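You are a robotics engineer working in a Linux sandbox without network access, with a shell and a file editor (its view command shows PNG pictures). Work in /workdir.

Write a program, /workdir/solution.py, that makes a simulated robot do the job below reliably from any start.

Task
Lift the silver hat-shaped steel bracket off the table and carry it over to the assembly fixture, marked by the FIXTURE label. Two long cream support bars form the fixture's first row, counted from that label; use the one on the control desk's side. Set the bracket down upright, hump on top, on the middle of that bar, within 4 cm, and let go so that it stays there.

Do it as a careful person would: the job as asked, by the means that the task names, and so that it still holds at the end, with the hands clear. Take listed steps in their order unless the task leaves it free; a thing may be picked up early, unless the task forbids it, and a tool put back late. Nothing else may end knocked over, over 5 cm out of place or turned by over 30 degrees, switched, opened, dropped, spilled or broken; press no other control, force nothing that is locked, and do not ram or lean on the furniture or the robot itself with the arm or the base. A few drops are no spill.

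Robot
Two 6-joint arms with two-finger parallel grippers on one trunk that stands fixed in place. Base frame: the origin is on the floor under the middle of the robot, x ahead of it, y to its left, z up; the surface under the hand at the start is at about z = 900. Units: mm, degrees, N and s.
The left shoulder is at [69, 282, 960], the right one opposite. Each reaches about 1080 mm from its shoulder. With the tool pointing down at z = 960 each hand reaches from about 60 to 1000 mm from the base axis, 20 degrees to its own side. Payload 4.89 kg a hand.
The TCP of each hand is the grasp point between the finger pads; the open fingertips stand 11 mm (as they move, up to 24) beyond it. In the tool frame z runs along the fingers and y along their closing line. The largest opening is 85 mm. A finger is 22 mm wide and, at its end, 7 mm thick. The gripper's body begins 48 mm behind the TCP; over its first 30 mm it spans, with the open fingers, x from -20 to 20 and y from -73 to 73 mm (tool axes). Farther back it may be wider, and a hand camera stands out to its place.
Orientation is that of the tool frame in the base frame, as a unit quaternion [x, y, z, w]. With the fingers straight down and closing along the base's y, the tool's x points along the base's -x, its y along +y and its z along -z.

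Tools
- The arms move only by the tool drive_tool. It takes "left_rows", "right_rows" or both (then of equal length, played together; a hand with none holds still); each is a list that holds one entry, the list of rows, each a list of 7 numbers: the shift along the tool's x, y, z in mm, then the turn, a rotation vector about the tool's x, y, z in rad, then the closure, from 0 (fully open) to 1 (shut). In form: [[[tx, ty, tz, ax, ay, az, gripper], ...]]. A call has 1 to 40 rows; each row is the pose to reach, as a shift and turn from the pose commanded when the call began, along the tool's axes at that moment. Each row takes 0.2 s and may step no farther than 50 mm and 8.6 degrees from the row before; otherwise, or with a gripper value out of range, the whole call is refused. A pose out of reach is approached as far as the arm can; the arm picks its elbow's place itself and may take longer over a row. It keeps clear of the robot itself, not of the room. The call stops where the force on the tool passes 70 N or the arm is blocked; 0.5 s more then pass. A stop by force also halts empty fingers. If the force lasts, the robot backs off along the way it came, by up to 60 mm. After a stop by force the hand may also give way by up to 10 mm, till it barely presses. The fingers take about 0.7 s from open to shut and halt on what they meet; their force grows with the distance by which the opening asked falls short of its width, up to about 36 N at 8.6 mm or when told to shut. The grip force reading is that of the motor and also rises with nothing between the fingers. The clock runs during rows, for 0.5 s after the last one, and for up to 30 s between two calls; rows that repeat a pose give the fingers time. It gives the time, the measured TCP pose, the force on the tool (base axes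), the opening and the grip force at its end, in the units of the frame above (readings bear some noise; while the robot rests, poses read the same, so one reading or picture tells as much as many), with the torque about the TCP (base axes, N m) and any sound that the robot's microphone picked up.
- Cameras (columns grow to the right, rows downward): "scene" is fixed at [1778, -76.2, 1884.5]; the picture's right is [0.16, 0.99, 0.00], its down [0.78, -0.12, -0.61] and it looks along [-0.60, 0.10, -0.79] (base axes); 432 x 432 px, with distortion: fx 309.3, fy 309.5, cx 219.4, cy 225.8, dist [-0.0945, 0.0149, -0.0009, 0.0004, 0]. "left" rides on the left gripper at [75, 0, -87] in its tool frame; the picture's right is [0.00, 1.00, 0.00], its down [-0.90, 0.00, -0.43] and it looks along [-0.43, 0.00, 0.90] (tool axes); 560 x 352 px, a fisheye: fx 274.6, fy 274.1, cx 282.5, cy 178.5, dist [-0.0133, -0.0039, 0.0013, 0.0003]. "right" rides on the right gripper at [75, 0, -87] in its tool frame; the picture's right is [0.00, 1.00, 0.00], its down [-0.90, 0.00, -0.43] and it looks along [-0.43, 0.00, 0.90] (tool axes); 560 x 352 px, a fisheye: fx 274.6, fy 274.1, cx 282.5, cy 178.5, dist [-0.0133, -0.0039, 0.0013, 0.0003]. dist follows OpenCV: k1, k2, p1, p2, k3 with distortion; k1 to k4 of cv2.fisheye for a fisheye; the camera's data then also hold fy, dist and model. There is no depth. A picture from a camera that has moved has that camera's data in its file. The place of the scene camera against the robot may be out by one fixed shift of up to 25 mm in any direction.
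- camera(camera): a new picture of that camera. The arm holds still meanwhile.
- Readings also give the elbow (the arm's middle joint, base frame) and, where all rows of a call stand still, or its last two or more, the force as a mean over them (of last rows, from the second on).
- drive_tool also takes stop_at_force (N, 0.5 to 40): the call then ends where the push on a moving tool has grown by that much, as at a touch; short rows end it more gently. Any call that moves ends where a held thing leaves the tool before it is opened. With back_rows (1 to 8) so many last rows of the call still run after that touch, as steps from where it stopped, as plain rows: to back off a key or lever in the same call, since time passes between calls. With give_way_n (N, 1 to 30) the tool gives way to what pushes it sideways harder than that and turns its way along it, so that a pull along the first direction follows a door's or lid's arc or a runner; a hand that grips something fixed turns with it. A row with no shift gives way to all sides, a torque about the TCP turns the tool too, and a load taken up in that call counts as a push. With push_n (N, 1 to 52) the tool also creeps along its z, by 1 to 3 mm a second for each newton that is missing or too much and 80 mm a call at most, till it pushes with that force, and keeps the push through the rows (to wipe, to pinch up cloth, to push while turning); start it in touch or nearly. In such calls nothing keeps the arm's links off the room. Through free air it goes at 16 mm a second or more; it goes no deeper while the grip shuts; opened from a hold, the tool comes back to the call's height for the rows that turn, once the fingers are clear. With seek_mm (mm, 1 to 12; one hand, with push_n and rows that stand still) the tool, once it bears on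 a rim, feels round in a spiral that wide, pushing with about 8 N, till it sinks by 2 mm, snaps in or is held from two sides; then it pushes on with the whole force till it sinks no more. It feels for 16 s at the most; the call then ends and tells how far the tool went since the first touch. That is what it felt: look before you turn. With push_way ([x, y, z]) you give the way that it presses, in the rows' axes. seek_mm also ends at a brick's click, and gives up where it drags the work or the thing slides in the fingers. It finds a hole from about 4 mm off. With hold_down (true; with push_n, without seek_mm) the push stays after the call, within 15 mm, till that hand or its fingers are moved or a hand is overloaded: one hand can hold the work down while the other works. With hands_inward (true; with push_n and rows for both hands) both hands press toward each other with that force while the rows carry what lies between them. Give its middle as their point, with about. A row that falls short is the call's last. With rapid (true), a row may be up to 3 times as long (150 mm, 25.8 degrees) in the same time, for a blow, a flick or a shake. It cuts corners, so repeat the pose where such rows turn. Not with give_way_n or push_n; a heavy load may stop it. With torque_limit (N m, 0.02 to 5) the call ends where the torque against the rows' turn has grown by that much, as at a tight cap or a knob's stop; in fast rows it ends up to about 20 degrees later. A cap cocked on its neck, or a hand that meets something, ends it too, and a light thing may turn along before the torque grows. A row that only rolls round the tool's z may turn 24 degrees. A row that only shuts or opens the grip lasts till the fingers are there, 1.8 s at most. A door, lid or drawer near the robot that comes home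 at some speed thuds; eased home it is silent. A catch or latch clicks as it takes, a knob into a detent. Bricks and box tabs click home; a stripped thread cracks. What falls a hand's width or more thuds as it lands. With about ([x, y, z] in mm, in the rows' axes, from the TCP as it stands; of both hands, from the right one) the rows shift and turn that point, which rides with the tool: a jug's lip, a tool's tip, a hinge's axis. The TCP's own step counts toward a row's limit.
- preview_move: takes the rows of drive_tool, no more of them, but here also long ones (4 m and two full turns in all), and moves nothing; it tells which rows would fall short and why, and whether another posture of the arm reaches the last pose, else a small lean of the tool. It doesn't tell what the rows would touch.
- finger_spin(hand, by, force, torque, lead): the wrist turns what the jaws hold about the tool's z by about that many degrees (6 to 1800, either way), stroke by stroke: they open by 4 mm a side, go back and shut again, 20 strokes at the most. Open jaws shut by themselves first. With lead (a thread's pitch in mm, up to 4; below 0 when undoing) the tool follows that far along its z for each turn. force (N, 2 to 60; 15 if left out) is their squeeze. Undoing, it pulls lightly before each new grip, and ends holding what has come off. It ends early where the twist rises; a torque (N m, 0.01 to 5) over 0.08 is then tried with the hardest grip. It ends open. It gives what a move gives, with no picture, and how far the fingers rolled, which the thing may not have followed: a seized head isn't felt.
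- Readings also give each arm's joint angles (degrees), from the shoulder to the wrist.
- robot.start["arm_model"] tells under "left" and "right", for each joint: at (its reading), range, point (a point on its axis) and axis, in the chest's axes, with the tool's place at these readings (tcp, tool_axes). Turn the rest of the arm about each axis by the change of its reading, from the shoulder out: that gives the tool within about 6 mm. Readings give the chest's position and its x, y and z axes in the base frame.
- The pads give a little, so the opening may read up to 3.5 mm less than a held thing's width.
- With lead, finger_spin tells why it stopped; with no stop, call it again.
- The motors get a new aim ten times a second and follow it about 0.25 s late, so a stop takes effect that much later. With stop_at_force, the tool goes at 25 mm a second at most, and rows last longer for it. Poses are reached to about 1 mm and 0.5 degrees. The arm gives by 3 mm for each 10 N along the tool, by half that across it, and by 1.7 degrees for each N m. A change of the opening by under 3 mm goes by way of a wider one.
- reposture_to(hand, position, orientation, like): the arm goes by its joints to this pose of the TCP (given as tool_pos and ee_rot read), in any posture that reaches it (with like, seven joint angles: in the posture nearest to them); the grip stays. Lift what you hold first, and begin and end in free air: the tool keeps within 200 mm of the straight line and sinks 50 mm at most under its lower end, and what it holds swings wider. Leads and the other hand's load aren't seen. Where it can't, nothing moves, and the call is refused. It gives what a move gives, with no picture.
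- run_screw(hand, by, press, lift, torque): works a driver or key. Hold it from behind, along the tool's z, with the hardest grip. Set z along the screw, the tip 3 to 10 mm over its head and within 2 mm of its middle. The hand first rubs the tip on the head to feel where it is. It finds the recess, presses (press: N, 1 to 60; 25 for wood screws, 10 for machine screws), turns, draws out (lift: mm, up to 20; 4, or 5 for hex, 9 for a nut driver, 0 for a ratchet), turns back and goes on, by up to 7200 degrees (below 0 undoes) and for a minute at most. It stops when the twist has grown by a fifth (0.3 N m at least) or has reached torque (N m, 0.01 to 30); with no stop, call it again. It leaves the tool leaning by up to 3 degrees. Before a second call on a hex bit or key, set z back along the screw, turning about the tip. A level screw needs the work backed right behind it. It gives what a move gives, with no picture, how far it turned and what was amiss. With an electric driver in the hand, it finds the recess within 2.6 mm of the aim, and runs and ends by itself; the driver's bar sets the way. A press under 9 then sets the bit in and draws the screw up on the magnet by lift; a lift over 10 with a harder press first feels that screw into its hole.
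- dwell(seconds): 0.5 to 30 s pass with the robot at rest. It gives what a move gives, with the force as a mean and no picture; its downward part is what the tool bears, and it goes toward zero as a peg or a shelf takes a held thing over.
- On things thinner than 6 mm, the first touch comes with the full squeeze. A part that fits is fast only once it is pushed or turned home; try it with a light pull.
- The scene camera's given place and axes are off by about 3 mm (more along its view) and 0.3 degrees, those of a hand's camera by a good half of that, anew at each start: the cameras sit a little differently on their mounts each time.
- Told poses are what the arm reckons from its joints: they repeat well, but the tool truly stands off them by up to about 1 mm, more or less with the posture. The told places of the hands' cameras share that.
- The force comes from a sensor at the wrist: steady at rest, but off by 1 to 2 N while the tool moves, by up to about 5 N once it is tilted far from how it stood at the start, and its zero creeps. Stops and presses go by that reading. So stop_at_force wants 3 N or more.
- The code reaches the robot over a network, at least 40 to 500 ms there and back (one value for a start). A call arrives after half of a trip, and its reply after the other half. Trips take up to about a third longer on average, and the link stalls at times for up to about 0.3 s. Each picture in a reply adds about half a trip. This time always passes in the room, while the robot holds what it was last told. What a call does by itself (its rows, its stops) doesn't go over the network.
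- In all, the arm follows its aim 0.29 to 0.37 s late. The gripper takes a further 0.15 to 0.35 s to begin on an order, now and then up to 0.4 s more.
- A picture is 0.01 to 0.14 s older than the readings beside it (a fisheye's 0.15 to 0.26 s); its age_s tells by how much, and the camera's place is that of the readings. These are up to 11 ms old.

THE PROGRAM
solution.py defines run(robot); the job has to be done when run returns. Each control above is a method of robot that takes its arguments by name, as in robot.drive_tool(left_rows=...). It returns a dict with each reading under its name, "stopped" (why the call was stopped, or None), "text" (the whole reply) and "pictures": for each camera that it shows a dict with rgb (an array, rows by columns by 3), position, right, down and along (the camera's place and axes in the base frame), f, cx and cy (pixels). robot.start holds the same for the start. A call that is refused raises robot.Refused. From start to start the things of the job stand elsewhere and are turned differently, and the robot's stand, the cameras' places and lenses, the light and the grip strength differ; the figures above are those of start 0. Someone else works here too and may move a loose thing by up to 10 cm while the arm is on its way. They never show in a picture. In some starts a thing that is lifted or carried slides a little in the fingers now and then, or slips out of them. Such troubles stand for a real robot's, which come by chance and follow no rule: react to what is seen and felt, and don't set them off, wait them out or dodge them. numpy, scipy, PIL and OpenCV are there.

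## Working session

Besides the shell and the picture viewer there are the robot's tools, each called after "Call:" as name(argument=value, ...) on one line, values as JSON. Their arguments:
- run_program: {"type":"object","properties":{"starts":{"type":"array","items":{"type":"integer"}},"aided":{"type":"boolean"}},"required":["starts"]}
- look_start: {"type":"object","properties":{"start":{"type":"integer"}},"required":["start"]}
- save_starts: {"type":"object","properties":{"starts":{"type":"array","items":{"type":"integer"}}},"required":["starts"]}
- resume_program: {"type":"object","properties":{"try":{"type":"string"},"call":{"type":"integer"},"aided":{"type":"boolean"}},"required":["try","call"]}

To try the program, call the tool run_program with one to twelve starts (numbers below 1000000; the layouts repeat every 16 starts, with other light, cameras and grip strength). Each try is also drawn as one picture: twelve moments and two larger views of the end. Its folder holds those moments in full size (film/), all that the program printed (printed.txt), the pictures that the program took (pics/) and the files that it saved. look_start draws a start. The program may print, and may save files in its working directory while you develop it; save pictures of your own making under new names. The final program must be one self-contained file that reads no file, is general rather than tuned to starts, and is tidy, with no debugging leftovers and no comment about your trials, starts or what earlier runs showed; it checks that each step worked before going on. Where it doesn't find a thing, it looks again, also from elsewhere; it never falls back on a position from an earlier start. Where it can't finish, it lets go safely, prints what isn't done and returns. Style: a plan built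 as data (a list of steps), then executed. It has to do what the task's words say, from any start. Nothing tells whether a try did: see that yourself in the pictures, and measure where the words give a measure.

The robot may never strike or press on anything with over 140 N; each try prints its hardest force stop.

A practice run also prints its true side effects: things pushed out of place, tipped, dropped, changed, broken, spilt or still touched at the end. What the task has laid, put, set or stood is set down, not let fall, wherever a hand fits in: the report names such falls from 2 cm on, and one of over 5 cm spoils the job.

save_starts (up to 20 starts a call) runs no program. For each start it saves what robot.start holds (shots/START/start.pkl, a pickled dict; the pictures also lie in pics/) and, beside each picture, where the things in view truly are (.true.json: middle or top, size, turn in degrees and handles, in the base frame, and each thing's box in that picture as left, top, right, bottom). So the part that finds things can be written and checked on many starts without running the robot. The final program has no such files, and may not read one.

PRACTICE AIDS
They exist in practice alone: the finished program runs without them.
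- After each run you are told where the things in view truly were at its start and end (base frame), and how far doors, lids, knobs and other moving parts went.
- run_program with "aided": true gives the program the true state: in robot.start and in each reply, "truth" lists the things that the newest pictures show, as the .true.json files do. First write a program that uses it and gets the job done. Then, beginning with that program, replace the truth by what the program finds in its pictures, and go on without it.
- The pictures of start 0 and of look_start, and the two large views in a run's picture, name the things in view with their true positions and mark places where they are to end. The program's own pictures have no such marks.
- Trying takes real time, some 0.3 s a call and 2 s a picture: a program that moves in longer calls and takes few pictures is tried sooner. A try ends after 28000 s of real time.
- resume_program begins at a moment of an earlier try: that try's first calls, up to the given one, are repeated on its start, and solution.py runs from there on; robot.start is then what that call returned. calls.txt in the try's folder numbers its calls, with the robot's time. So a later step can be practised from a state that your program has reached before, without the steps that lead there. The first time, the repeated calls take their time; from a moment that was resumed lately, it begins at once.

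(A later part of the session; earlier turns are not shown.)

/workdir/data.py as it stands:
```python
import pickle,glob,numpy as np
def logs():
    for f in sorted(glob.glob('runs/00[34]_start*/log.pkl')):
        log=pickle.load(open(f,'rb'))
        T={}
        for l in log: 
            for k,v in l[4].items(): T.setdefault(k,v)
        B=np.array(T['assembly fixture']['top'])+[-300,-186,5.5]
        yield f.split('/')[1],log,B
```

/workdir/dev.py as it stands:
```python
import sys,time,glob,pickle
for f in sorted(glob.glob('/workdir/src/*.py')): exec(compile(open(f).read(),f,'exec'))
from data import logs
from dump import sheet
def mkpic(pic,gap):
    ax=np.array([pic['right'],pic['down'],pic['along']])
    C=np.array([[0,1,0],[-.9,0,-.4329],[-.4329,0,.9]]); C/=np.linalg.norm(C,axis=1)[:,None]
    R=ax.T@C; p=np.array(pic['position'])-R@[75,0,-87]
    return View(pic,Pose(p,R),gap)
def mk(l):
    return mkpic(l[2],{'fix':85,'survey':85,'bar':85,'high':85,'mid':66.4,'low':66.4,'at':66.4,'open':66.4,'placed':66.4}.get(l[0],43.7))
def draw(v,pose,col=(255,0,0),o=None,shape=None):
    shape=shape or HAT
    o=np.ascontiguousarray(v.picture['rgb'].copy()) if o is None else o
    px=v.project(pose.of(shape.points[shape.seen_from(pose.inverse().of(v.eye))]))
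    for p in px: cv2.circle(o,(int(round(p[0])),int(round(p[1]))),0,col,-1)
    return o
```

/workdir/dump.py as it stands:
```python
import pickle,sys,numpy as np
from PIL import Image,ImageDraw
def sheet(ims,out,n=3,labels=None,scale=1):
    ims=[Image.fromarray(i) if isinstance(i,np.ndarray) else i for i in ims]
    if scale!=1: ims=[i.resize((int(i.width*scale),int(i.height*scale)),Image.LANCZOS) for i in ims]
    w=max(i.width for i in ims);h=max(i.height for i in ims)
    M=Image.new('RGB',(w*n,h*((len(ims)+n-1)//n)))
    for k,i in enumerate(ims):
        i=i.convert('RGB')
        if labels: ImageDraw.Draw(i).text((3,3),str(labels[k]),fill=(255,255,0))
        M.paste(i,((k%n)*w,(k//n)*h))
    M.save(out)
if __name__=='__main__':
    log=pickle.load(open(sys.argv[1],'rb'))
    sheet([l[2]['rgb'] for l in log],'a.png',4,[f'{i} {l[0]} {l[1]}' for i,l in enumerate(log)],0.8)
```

View /workdir/a.png

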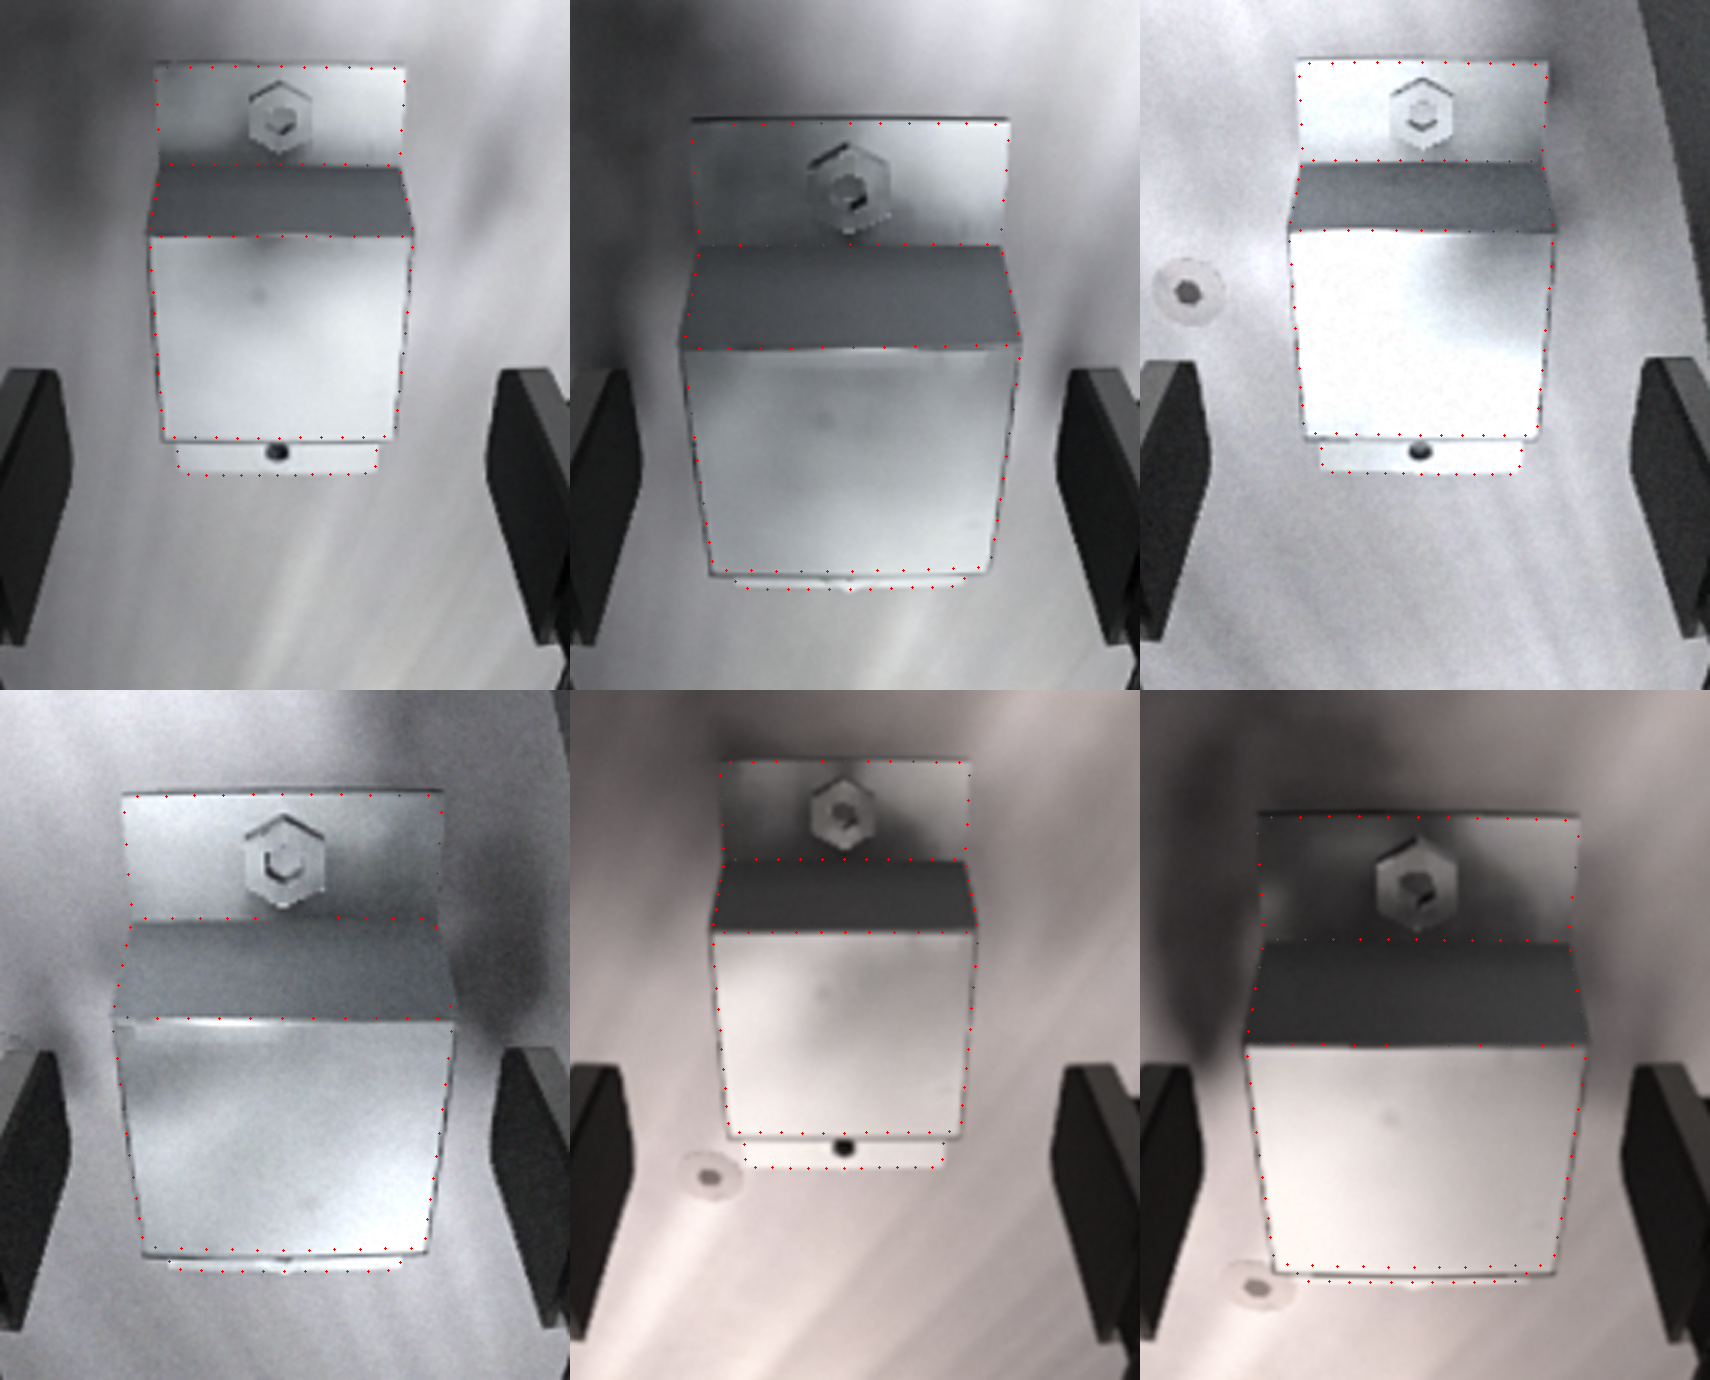

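```bash
cd /workdir && cat > src/a_vision.py <<'E'
from collections import namedtuple

import cv2
import numpy as np
from scipy import ndimage
from scipy.spatial.transform import Rotation

TABLE = 900.0
UP = np.array([0.0, 0.0, 1.0])


# ---------------------------------------------------------------- frames

def turn(axis, degrees):
    return Rotation.from_euler(axis, degrees, degrees=True).as_matrix()


def angle_between(a, b):
    return np.degrees(np.arccos(np.clip(a @ b, -1.0, 1.0)))


class Pose(namedtuple("Pose", "p R")):
    """A place and an orientation."""

    def __matmul__(self, other):
        return Pose(self.p + self.R @ other.p, self.R @ other.R)

    def inverse(self):
        return Pose(-self.R.T @ self.p, self.R.T)

    def of(self, points):
        return self.p + np.asarray(points, float) @ self.R.T

    def moved(self, shift):
        return Pose(self.p + shift, self.R)

    @property
    def yaw(self):
        return np.degrees(np.arctan2(self.R[1, 0], self.R[0, 0]))


def pose_at(place, orientation=np.eye(3)):
    return Pose(np.array(place, float), orientation)


def tool_down(place, yaw=0.0, lean=0.0):
    """The tool pointing down; at yaw 0 its camera is on the robot's side, and lean raises its gaze."""
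    return pose_at(place, turn("z", yaw) @ turn("y", 180.0 - lean))


def fingertip(gap):
    """How far the fingertips stand beyond the TCP."""
    return np.interp(gap, [0.0, 44.0, 66.0, 85.0], [24.5, 22.5, 18.0, 11.0])


# ---------------------------------------------------------------- pictures

def edge_field(rgb, blur):
    """Edge direction as a doubled angle; its length nears 1 on any crisp edge of light or tint."""
    rgb = np.sqrt(rgb + 10.0)
    light = cv2.GaussianBlur(rgb.mean(axis=2), (0, 0), blur) * (10.0 * blur)
    tint = cv2.GaussianBlur(rgb[..., 1] - rgb[..., 0], (0, 0), 1.4 * blur) * (30.0 * blur)
    xx = yy = xy = 0.0
    for channel in (light, tint):
        gx, gy = (cv2.Sobel(channel, cv2.CV_32F, *d, scale=0.125) for d in ((1, 0), (0, 1)))
        xx, yy, xy = xx + gx * gx, yy + gy * gy, xy + gx * gy
    around = cv2.GaussianBlur(xx + yy, (0, 0), 4.0 * blur)
    return 1.7 * np.dstack([xx - yy, 2.0 * xy]) / (xx + yy + 2.0 * around + 1.0)[..., None]


def gripper_outline(gap):
    """Convex parts of the gripper that its own camera sees, as corner points in the tool frame."""
    tip, inner = fingertip(gap) + 1.0, gap / 2.0 - 1.0
    finger = ((inner, tip), (inner + 10, tip), (inner, tip - 42), (inner + 18, tip - 30))
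    knuckle = ((inner, tip - 36), (inner + 26, tip - 40), (70, -65), (15, -65))
    palm = [(x, y, -60) for x in (-5, 30) for y in (-45, 0, 45)]
    return [palm] + [[(x, side * y, z) for x in (-14, 14) for y, z in part] for part in (finger, knuckle) for side in (-1, 1)]


class View:
    """A hand camera's picture, with the gripper's own outline masked."""

    def __init__(self, picture, tool, gap):
        self.picture, self.tool = picture, tool
        self.eye = np.array(picture["position"], float)
        self.axes = np.array([picture[k] for k in ("right", "down", "along")], float)
        self.rgb = picture["rgb"].astype(np.float32)
        rows, columns = np.indices(self.rgb.shape[:2])
        valid = (np.hypot(columns - picture["cx"], rows - picture["cy"]) < picture["f"]).astype(np.uint8)
        valid[:3] = valid[-3:] = valid[:, :3] = valid[:, -3:] = 0
        for part in gripper_outline(gap):
            cv2.fillConvexPoly(valid, cv2.convexHull(self.project(tool.of(part)).astype(np.int32)), 0)
        self.valid = valid.astype(np.float32)
        self.fields = {}

    def project(self, points):
        x, y, z = np.moveaxis(((points - self.eye) @ self.axes.T).astype(np.float32), -1, 0)
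        off_axis = np.maximum(np.hypot(x, y), 1e-6)
        angle = np.arctan2(off_axis, z)
        scale = angle * np.polyval(np.float32([*self.picture["dist"][3::-1], 1.0]), angle * angle) / off_axis
        return np.stack([self.picture["cx"] + self.picture["f"] * x * scale,
                         self.picture["cy"] + self.picture["fy"] * y * scale], axis=-1).astype(np.float32)

    def scale_at(self, place):
        """Pixels per millimetre."""
        return self.picture["f"] / np.linalg.norm(place - self.eye)

    def edges(self, place, width):
        """The edge field and the mask, for edges about width mm wide at this place."""
        blur = max(1.0, round(2.0 * width * self.scale_at(place)) / 2.0)
        if blur not in self.fields:
            self.fields[blur] = np.dstack([edge_field(self.rgb, blur) * self.valid[..., None], self.valid])
        return self.fields[blur]

    def colours(self, points):
        """The colours at those of the points that the picture shows."""
        pixels = self.project(points)[None]
        return sample(self.rgb, pixels)[0][sample(self.valid, pixels)[0] > 0.99]

    def plan_view(self, grid, z):
        """The picture and its mask as they would lie on the level plane at height z."""
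        pixels = self.project(grid.points(z))
        blur = max(0.3, 0.4 * grid.step * self.scale_at(np.append(grid.middle, z)))
        valid = cv2.erode(sample(self.valid, pixels), np.ones((5, 5))) > 0.99
        return sample(cv2.GaussianBlur(self.rgb, (0, 0), blur), pixels), valid


def sample(image, pixels):
    return cv2.remap(image, pixels, None, cv2.INTER_LINEAR)


class Grid:
    """A level raster; rows run along x and columns along y."""

    def __init__(self, middle, reach, step=2.5):
        self.middle, self.step = np.array(middle[:2], float), step
        self.xs, self.ys = (m + np.arange(-r, r + step / 2, step) for m, r in zip(self.middle, np.broadcast_to(reach, 2)))
        self.shape = (len(self.xs), len(self.ys))

    def points(self, z):
        x, y = np.meshgrid(self.xs, self.ys, indexing="ij")
        return np.dstack([x, y, np.full_like(x, z)])

    def place(self, index, z):
        return np.array([self.xs[index[0]], self.ys[index[1]], z])

    def peaks(self, score, apart, count):
        """Indices of the highest local maxima."""
        top = np.argwhere((score == ndimage.maximum_filter(score, int(apart / self.step) | 1)) & (score > 0))
        return [tuple(i) for i in top[np.argsort(-score[tuple(top.T)])[:count]]]
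E
cat > src/b_shapes.py <<'E'


# ---------------------------------------------------------------- outlines

class Outline:
    """Points along the straight edges of a shape, each with its edge's direction."""

    def __init__(self, edges):
        points, ways = [], []
        for a, b in np.array(edges, float):
            length = np.linalg.norm(b - a)
            count = round(length / 4.0)
            points += [a + (b - a) * (i + 0.5) / count for i in range(count)]
            ways += [(b - a) / length] * count
        self.points, self.ways = np.array(points), np.array(ways)

    def seen_from(self, eye):
        return np.ones(len(self.points), bool)

    def support(self, views, places, turns, width=1.0):
        """For poses near each other: how well the pictures bear out both the long and the cross edges (1 at best)."""
        agreed, weight = np.zeros((len(places), 2)), np.zeros(2)
        for view in views:
            seen = self.seen_from(turns[0].T @ (view.eye - places[0]))
            points = places[:, None] + self.points[seen] @ turns.transpose(0, 2, 1)
            pixels = view.project(points)
            du, dv = np.moveaxis(view.project(points + self.ways[seen] @ turns.transpose(0, 2, 1)) - pixels, -1, 0)
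            cos2, sin2, valid = np.moveaxis(sample(view.edges(places[0], width), pixels), -1, 0)
            lengthwise = np.abs(self.ways[seen, 0]) > 0.9
            shares = np.column_stack([lengthwise, ~lengthwise]) * np.hypot(du[0], dv[0])[:, None] / view.scale_at(places[0])
            agreed += ((cos2 * (dv * dv - du * du) - sin2 * 2.0 * du * dv) / (du * du + dv * dv + 1e-9)) @ shares
            weight += valid[0] @ shares
        weakest = (agreed / np.maximum(weight, 12.0)).min(axis=1)
        return (agreed.sum(axis=1) / max(weight.sum(), 0.45 * len(self.points)) + weakest) / 2.0

    def fit(self, views, pose, spread):
        """Climb to the best pose nearby; spread is the search width along x, y, z (mm) and about them (degrees)."""
        spread = np.array(spread, float)
        scatter = np.random.default_rng(0)
        for shrink, width in ((1, 2), (1, 2), (0.7, 2), (0.5, 1), (0.4, 1), (0.3, 1), (0.2, 1), (0.1, 1)):
            steps = scatter.normal(size=(30 * np.count_nonzero(spread), 6)) * spread * shrink
            steps[0] = 0.0
            places = pose.p + steps[:, :3]
            turns = Rotation.from_rotvec(steps[:, 3:], degrees=True).as_matrix() @ pose.R
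            scores = self.support(views, places, turns, width)
            best = np.argmax(scores)
            pose = Pose(places[best], turns[best])
        return pose, scores[best]

    def level_matches(self, rest, fields, grid, yaws):
        """Slide the level edges of the resting shape over the planes' edge fields; the best score and yaw at each place."""
        points, ways = rest.of(self.points), self.ways @ rest.R.T
        level = np.abs(ways[:, 2]) < 0.1
        half = int(np.linalg.norm(points[:, :2], axis=1).max() / grid.step) + 2
        scores = []
        for yaw in yaws:
            cells = np.rint(points @ turn("z", yaw).T / grid.step).astype(int) + half
            doubled = 2.0 * (np.arctan2(ways[:, 1], ways[:, 0]) + np.radians(yaw))
            score = 0.0
            for height, field in fields.items():
                on = level & (np.abs(points[:, 2] - height) < 3.0)
                for channel, weights in enumerate((np.cos(doubled), -np.sin(doubled)) if on.any() else ()):
                    kernel = np.zeros((2 * half + 1, 2 * half + 1), np.float32)
                    np.add.at(kernel, (cells[on, 0], cells[on, 1]), weights[on] / level.sum())
                    score = score + cv2.filter2D(field[..., channel], -1, kernel, borderType=cv2.BORDER_CONSTANT)
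            scores.append(score)
        return np.max(scores, axis=0), np.array(yaws)[np.argmax(scores, axis=0)]


class Hat(Outline):
    """The bracket: x along it, y across it, z toward the hump's top, origin in the middle of its box."""

    LENGTH, WIDTH, HEIGHT = 90.0, 44.0, 22.0
    PROFILE = np.array([(-45, -8.8), (-26.3, -8.8), (-20.8, 10.3), (20.8, 10.3), (26.3, -8.8), (45, -8.8)])

    def __init__(self):
        rims = [[(x, y, z) for x, z in self.PROFILE] for y in (-self.WIDTH / 2.0, self.WIDTH / 2.0)]
        super().__init__([pair for rim in rims for pair in zip(rim, rim[1:])] + list(zip(*rims)))
        self.corners = np.concatenate(rims)
        self.faces = np.array([np.insert(a + (b - a) * share, 1, y) for a, b in zip(self.PROFILE, self.PROFILE[1:])
                               for share in (0.25, 0.75) for y in (-16, -10, 10, 16)])

    def hidden(self, points, eye):
        """Which points the sheet itself hides from the eye."""
        rays = eye - points
        hidden = np.zeros(len(points), bool)
        for a, b in zip(self.PROFILE, self.PROFILE[1:]):
            normal = np.array([a[1] - b[1], b[0] - a[0]])
            share = (a - points[:, ::2]) @ normal / (rays[:, ::2] @ normal + 1e-9)
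            hits = points + share[:, None] * rays
            along = (hits[:, ::2] - a) @ (b - a) / ((b - a) @ (b - a))
            hidden |= ((share * np.linalg.norm(rays, axis=1) > 2.0) & (np.abs(hits[:, 1]) < self.WIDTH / 2.0)
                       & (along > 0.0) & (along < 1.0))
        return hidden

    def seen_from(self, eye):
        return ~self.hidden(self.points, eye)


def rectangle(length, width):
    corners = [(x * length / 2.0, y * width / 2.0, 0.0) for x, y in ((-1, -1), (1, -1), (1, 1), (-1, 1))]
    return Outline(list(zip(corners, corners[1:] + corners[:1])))


HAT = Hat()
BAR_TOP = rectangle(112.0, 29.0)
BAR_HEIGHT = 75.0
RESTS = {"upright": pose_at((0, 0, Hat.HEIGHT / 2.0)),
         "upside down": pose_at((0, 0, Hat.HEIGHT / 2.0), turn("x", 180.0)),
         "on its side": pose_at((0, 0, Hat.WIDTH / 2.0), turn("x", 90.0))}


# ---------------------------------------------------------------- finding things

Sighting = namedtuple("Sighting", "pose score shade")


def level_edges(views, grid, z):
    """The edge fields of all views on one level plane, averaged."""
    total, count = np.zeros((*grid.shape, 2), np.float32), np.zeros(grid.shape, np.float32)
    for view in views:
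        rgb, valid = view.plan_view(grid, z)
        total += edge_field(rgb, 0.8) * valid[..., None]
        count += valid
    return total / np.sqrt(np.maximum(count, 1.0) * len(views))[..., None]


def strongest_apart(sightings, apart):
    kept = []
    for sighting in sorted(sightings, key=lambda s: -s.score):
        if all(np.linalg.norm(sighting.pose.p - other.pose.p) > apart for other in kept):
            kept.append(sighting)
    return kept


def shade_of(views, faces_for, around):
    """Brightness of a thing's faces against the table around it, in the view where it is darkest."""
    ring = [(around[0] + 70.0 * np.cos(a), around[1] + 70.0 * np.sin(a), TABLE) for a in np.linspace(0.0, 6.0, 24)]
    ratios = []
    for view in views:
        own, table = view.colours(faces_for(view)).mean(axis=1), view.colours(np.array(ring)).mean(axis=1)
        if min(len(own), len(table)) >= 6:
            ratios.append(np.percentile(own, 60) / np.percentile(table, 70))
    return min(ratios, default=0.0)


def sight_bracket(views, guess, spread):
    pose, score = HAT.fit(views, guess, spread)
    lit = lambda view: pose.of(HAT.faces[~HAT.hidden(HAT.faces, pose.inverse().of(view.eye))])
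    return Sighting(pose, score, shade_of(views, lit, pose.p))


def brackets_on_table(views, grid, rests, allowed=True):
    """All hat shapes that rest on the table in one of the given ways, the clearest first."""
    fields = {height: level_edges(views, grid, TABLE + height) for height in (1.0, Hat.HEIGHT - 1.0, Hat.WIDTH)}
    found = []
    for name in rests:
        score, yaw = HAT.level_matches(RESTS[name], fields, grid, range(0, 360 if name == "on its side" else 180, 5))
        for index in grid.peaks(score * allowed, 16.0, 12):
            guess = Pose(grid.place(index, TABLE), turn("z", yaw[index])) @ RESTS[name]
            found.append(sight_bracket(views, guess, (2.5, 2.5, 1, 0, 0, 2.5)))
    return strongest_apart(found, 40.0)


def find_bars(views, grid):
    """The tops of the long cream support bars."""
    fields = {0.0: level_edges(views, grid, TABLE + BAR_HEIGHT)}
    score, yaw = BAR_TOP.level_matches(pose_at((0, 0, 0)), fields, grid, range(0, 180, 5))
    found = []
    for index in grid.peaks(score, 20.0, 24):
        guess = Pose(grid.place(index, TABLE + BAR_HEIGHT), turn("z", yaw[index]))
        pose, support = BAR_TOP.fit(views, guess, (3, 3, 3, 3, 0, 2))
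        shade = shade_of(views, lambda view: pose.of(BAR_TOP.points * 0.6), pose.p)
        found.append(Sighting(pose, support, shade))
    return strongest_apart(found, 60.0)


def find_label(views, grid):
    """Where the word FIXTURE lies on the table, and how well it matches."""
    word = np.full((160, 560), 255, np.uint8)
    cv2.putText(word, "FIXTURE", (20, 125), cv2.FONT_HERSHEY_SIMPLEX, 4.2, 0, 16)
    ink = np.argwhere(word == 0)
    word = word[ink[:, 0].min():ink[:, 0].max(), ink[:, 1].min():ink[:, 1].max()]
    word = cv2.resize(word, (round(PAR['w'] / grid.step), round(PAR['h'] / grid.step)), interpolation=cv2.INTER_AREA)
    word = cv2.GaussianBlur(np.pad(word[::-1, ::-1], 3, constant_values=255).astype(np.float32), (0, 0), 0.7)
    best = (0.0, None)
    for view in views:
        rgb, valid = view.plan_view(grid, TABLE)
        match = cv2.matchTemplate(rgb.mean(axis=2), word, cv2.TM_CCOEFF_NORMED)
        match *= cv2.matchTemplate(valid.astype(np.float32), np.ones_like(word) / word.size, cv2.TM_CCORR) > 0.9
        index = np.unravel_index(np.argmax(match), match.shape)
        if match[index] > best[0]:
            best = (match[index], grid.place(np.add(index, np.array(word.shape) // 2), TABLE))
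    return best
PAR=dict(w=104,h=19)
E
cat > t_br.py <<'E'
from dev import *
def err(s,t):
    return np.linalg.norm(s.pose.p[:2]-t['centre'][:2]),(s.pose.yaw-t['yaw']+90)%180-90
for n,log,B in logs():
    if n in('003_start1','003_start3'): continue
    for tags in (['survey'],['high'],['mid'],['low']):
        ls=[l for l in log if l[0] in tags][:2 if tags==['survey'] else 1]
        if not ls: continue
        T=ls[-1][4]; sv=T['silver hat bracket']; bk=T.get('black hat bracket')
        t0=time.time(); views=[mk(l) for l in ls]
        g=Grid((380,0),(230,400),2.5) if tags==['survey'] else Grid(sv['centre'],180,2.5)
        P=g.points(900)
        f=brackets_on_table(views,g,list(RESTS),(P[...,0]<B[0]-200)&(P[...,0]>B[0]-550))
        out=[]
        for s in f[:3]:
            e=err(s,sv); k=err(s,bk) if bk else (99,0)
            out.append(('S(%.1f,%.1f)'%e if e[0]<15 else 'K' if k[0]<15 else 'x%s'%np.round(s.pose.p[:2]-B[:2]))+'%+d %.2f/%.2f'%(round(s.pose.R[2,2]),s.score,s.shade))
        print(n,tags[0],'%.1fs'%(time.time()-t0),' | '.join(out))
E
python t_br.py
cat > t_st.py <<'E'
from dev import *
for n,log,B in logs():
    views=[mk(l) for l in log[:4]]; t0=time.time()
    bars=find_bars(views[:2],Grid((850,100),(350,500)))
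    lb=find_label(views,Grid((500,100),(250,400),1.5))
    print(n,'%.1f'%(time.time()-t0),'label %.2f'%lb[0],np.round(lb[1]-B),' | '.join('%s %.2f/%.2f'%(np.round(s.pose.p-B).astype(int),s.score,s.shade) for s in bars[:5]))
E
python t_st.py
```

```text
003_start0 survey 2.5s K+1 0.62/0.30 | S(2.8,-0.5)+1 0.51/1.02 | x[-541.  233.]+0 0.42/0.85
003_start0 high 1.1s S(1.9,-0.3)+1 0.68/1.06 | x[-442.  172.]+0 0.28/1.07 | x[-227.  246.]+1 0.26/0.71
003_start0 mid 1.0s S(1.7,-0.2)+1 0.66/0.93 | x[-215.  273.]-1 0.40/0.16 | x[-439.  162.]+0 0.28/1.09
003_start0 low 1.1s S(1.0,-0.2)+1 0.59/0.80 | x[-437.  164.]+0 0.29/0.99 | x[-436.  329.]+0 0.28/1.12
004_start1 survey 2.4s K+1 0.62/0.31 | x[-539. -212.]+0 0.40/0.84 | x[-540. -112.]+0 0.37/0.84
004_start1 high 1.1s S(0.9,0.5)+1 0.58/1.04 | x[-486.  249.]-1 0.28/0.97 | x[-496.   77.]+0 0.27/0.87
004_start1 mid 1.1s S(0.1,0.5)+1 0.73/1.11 | x[-485.  249.]-1 0.33/0.97 | x[-518.  190.]-1 0.17/0.98
004_start1 low 1.2s S(1.2,0.1)+1 0.68/1.02 | x[-483.  240.]+0 0.28/0.75 | x[-520.  185.]-1 0.26/0.82
004_start2 survey 2.5s K+1 0.51/0.25 | S(2.1,-0.1)+1 0.42/1.02 | x[-446.  187.]+0 0.32/1.00
004_start2 high 1.1s K+1 0.74/0.16 | S(2.2,-0.1)+1 0.57/1.03 | x[-343.  -43.]+0 0.35/0.88
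004_start2 mid 1.1s K+1 0.74/0.10 | S(3.0,0.1)+1 0.64/1.12 | x[-361.  -44.]+0 0.25/0.69
004_start2 low 1.1s S(2.5,0.3)+1 0.67/1.02 | K+1 0.67/0.14 | x[-351.  -42.]+1 0.34/0.54
004_start3 survey 2.4s S(1.0,-0.1)+1 0.66/1.09 | K+1 0.64/0.25 | x[-503.  201.]+0 0.34/0.91
004_start3 high 1.0s S(1.4,-0.0)+1 0.75/1.11 | x[-443.  174.]+0 0.32/1.06 | x[-440.  134.]+0 0.29/1.03
004_start3 mid 1.1s S(1.5,0.2)+1 0.78/1.14 | x[-435.  -26.]+0 0.22/0.89 | x[-538.  181.]+0 0.13/3.01
004_start3 low 1.1s S(1.7,0.4)+1 0.75/0.94 | x[-444.  -43.]+1 0.30/1.15 | x[-270.   -3.]-1 0.18/0.60
004_start4 survey 2.5s K+1 0.56/0.56 | S(2.4,-0.5)+1 0.50/0.92 | x[-499. -300.]+0 0.34/0.92
004_start4 high 1.1s S(2.4,-0.2)+1 0.53/1.00 | x[-511.   18.]-1 0.28/1.00 | x[-526.  108.]+1 0.08/0.99
004_start4 mid 1.1s S(2.0,0.0)+1 0.77/1.16 | x[-477.  116.]+1 0.29/1.09 | x[-511.   18.]-1 0.27/0.97
004_start4 low 1.2s S(1.1,-0.1)+1 0.68/1.16 | x[-504.    7.]+1 0.16/0.91 | x[-531.   38.]+0 0.15/0.70
004_start5 survey 2.4s K+1 0.58/0.52 | S(0.8,-0.2)+1 0.56/0.91 | x[-502.  210.]+0 0.28/0.96
004_start5 high 1.1s S(2.9,0.3)+1 0.71/1.20 | K+1 0.58/0.19 | x[-539.  134.]+0 0.46/0.96
004_start5 mid 1.1s K+1 0.75/0.30 | S(1.9,-0.3)+1 0.56/1.08 | x[-540.  123.]+0 0.54/1.05
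004_start5 low 1.2s S(1.0,-0.9)+1 0.84/0.98 | K+1 0.54/0.39 | x[-539.   59.]+0 0.47/0.99
004_start6 survey 2.3s S(2.9,-0.2)+1 0.61/1.13 | K+1 0.51/0.22 | x[-494.  -28.]+0 0.34/0.85
004_start6 high 1.1s S(1.8,-0.5)+1 0.73/1.17 | x[-494.   11.]+0 0.34/0.89 | x[-463.  -30.]+0 0.30/0.99
004_start6 mid 1.1s S(2.1,-0.0)+1 0.74/1.12 | x[-404.  129.]-1 0.21/1.04 | x[-465.  145.]+1 0.16/0.75
004_start6 low 1.1s S(1.4,-0.3)+1 0.56/0.91 | x[-488.   81.]-1 0.26/0.99 | x[-467.  146.]+1 0.20/0.65
004_start7 survey 2.4s S(2.3,0.4)+1 0.49/1.06 | K+1 0.44/0.59 | x[-496. -288.]+0 0.38/0.82
004_start7 high 1.1s K+1 0.69/0.21 | S(2.5,-0.1)+1 0.59/1.10 | x[-211.    1.]-1 0.28/0.46
004_start7 mid 1.2s K+1 0.73/0.16 | S(1.4,-0.1)+1 0.65/0.94 | x[-411.   90.]+1 0.45/1.14
004_start7 low 1.2s K+1 0.72/0.13 | x[-328.  117.]+1 0.57/0.76 | x[-410.   91.]+1 0.56/0.83
004_start9 survey 2.6s K+1 0.60/0.33 | S(4.7,-0.3)+1 0.58/0.92 | x[-501. -300.]+0 0.33/0.93
004_start9 high 1.2s S(3.9,-0.4)+1 0.81/1.13 | x[-547.  129.]+0 0.48/1.03 | x[-546.  170.]+0 0.41/1.09
004_start9 mid 1.2s S(0.8,-0.4)+1 0.77/1.16 | x[-545.   80.]+0 0.36/1.11 | x[-543.  123.]+0 0.31/1.13
004_start9 low 1.2s S(2.1,-1.2)+1 0.71/1.07 | x[-551.  -30.]-1 0.31/0.31 | x[-545.   35.]+0 0.24/1.22
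003_start0 0.9 label 0.80 [-262.  183.  -76.] [-3 -1  2] 0.79/1.72 | [ -3 368   2] 0.78/1.80 | [298  -2  -1] 0.63/2.11 | [335 367   1] 0.61/2.24 | [298 543   0] 0.52/0.17
003_start1 0.8 label 0.81 [-260.  183.  -76.] [-5  1  8] 0.79/1.57 | [ -4 369   5] 0.73/1.58 | [299   2   3] 0.60/1.86 | [333 369   6] 0.58/2.06 | [307 555   1] 0.51/0.20
003_start3 0.8 label 0.82 [-262.  186.  -76.] [ -1 372   1] 0.83/1.61 | [ 1  1 -1] 0.81/1.50 | [338 371   1] 0.71/2.07 | [435   2  -1] 0.65/1.51 | [434 373   1] 0.56/1.45
004_start1 0.8 label 0.81 [-260.  183.  -76.] [-5  1  8] 0.79/1.57 | [ -4 369   5] 0.73/1.58 | [299   2   3] 0.60/1.86 | [333 369   6] 0.58/2.06 | [307 555   1] 0.51/0.20
004_start2 0.8 label 0.76 [-266.  184.  -76.] [ 2  2 -1] 0.79/1.08 | [ -2 370   4] 0.70/1.21 | [334 370   2] 0.54/1.60 | [297  -2   3] 0.50/1.64 | [468 235 -10] 0.50/0.13
004_start3 0.8 label 0.82 [-262.  186.  -76.] [ -1 372   1] 0.83/1.61 | [ 1  1 -1] 0.81/1.50 | [338 371   1] 0.71/2.07 | [435   2  -1] 0.65/1.51 | [434 373   1] 0.56/1.45
004_start4 0.8 label 0.77 [-263.  190.  -76.] [ -5 369   3] 0.80/1.41 | [-4  0  3] 0.75/1.47 | [335 370   1] 0.71/1.90 | [433   1  -2] 0.64/1.61 | [422 369   6] 0.54/1.24
004_start5 0.8 label 0.76 [-262.  186.  -76.] [ 3  0 -2] 0.77/1.27 | [  0 372  -1] 0.71/1.37 | [335 374   3] 0.61/1.51 | [449   0  -6] 0.59/1.36 | [311 556   1] 0.53/0.18
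004_start6 0.8 label 0.82 [-260.  183.  -76.] [-4 -1  4] 0.74/1.48 | [  1 370  -2] 0.73/1.66 | [438  -3  -4] 0.61/1.76 | [302  -3  -4] 0.55/1.95 | [344 370  -3] 0.52/2.06
004_start7 0.8 label 0.79 [-263.  185.  -76.] [335 370   5] 0.71/2.28 | [ -5 370   5] 0.70/1.59 | [-1  2  2] 0.70/1.55 | [437   2   2] 0.61/1.80 | [429 371   3] 0.58/1.64
004_start9 0.8 label 0.85 [-264.  182.  -76.] [-4  0  2] 0.68/1.64 | [ -2 367   3] 0.68/1.50 | [330 365   6] 0.61/2.17 | [422   0   2] 0.61/1.77 | [289   0   2] 0.56/2.13
```

```bash
cd /workdir && cat > t_obs.py <<'E'
from dev import *
BOX={
'desk':(-285,-40,-560,-240,98),
'display':(-95,-20,-560,-240,190),
'desk tab':(-240,-210,-242,-215,6),
'sensor':(-225,-180,-85,25,82),
'sensor lead':(-265,-205,-85,-20,50),
'post0':(-158,-124,-2,32,163),'plate0':(-172,-112,-20,50,14),
'post1':(-240,-206,241,275,163),'plate1':(-250,-196,222,294,14),
'post2':(-291,-257,429,463,163),
'rail':(-68,400,-12,44,16),
'support':(-22,22,0,36,55),
'bar':(-15,15,-57,57,81),
'cyl':(-12,85,58,105,48),
'cone':(-22,22,122,174,97),
'cyl2':(-100,-5,255,305,48),
'rail2':(-168,400,330,385,16),'pin':(-120,-90,343,373,100),
'clamp':(-45,45,-185,-115,175),
'clamp arm':(-25,25,-250,-130,335),
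'hoses':(40,200,-150,450,90),
}
L={n:(log,B) for n,log,B in logs()}
ims=[]
for n,i in [('004_start1',1),('004_start1',5),('004_start7',3),('004_start2',6),('004_start2',13),('004_start2',19)]:
    log,B=L[n]; v=mk(log[i]); o=cv2.resize(v.picture['rgb'],None,fx=1.7,fy=1.7,interpolation=cv2.INTER_CUBIC)
    for k,(x0,x1,y0,y1,h) in BOX.items():
        c=[(x0,y0),(x1,y0),(x1,y1),(x0,y1)]
        E=[((*a,z),(*b,z)) for a,b in zip(c,c[1:]+c[:1]) for z in(0,h)]+[((*a,0),(*a,h)) for a in c]
        for a,b in E:
            P=np.linspace(a,b,12)+[B[0],B[1],900]
            if ((P-v.eye)@v.axes[2]).min()<0: continue
            cv2.polylines(o,[((v.project(P)+.5)*1.7).astype(np.int32)],False,(255,0,0) if a[2]==b[2]==h else (0,200,0),1)
    ims.append(o)
sheet(ims,'a.png',2)
E
python t_obs.py
```

```text
(no output)
```

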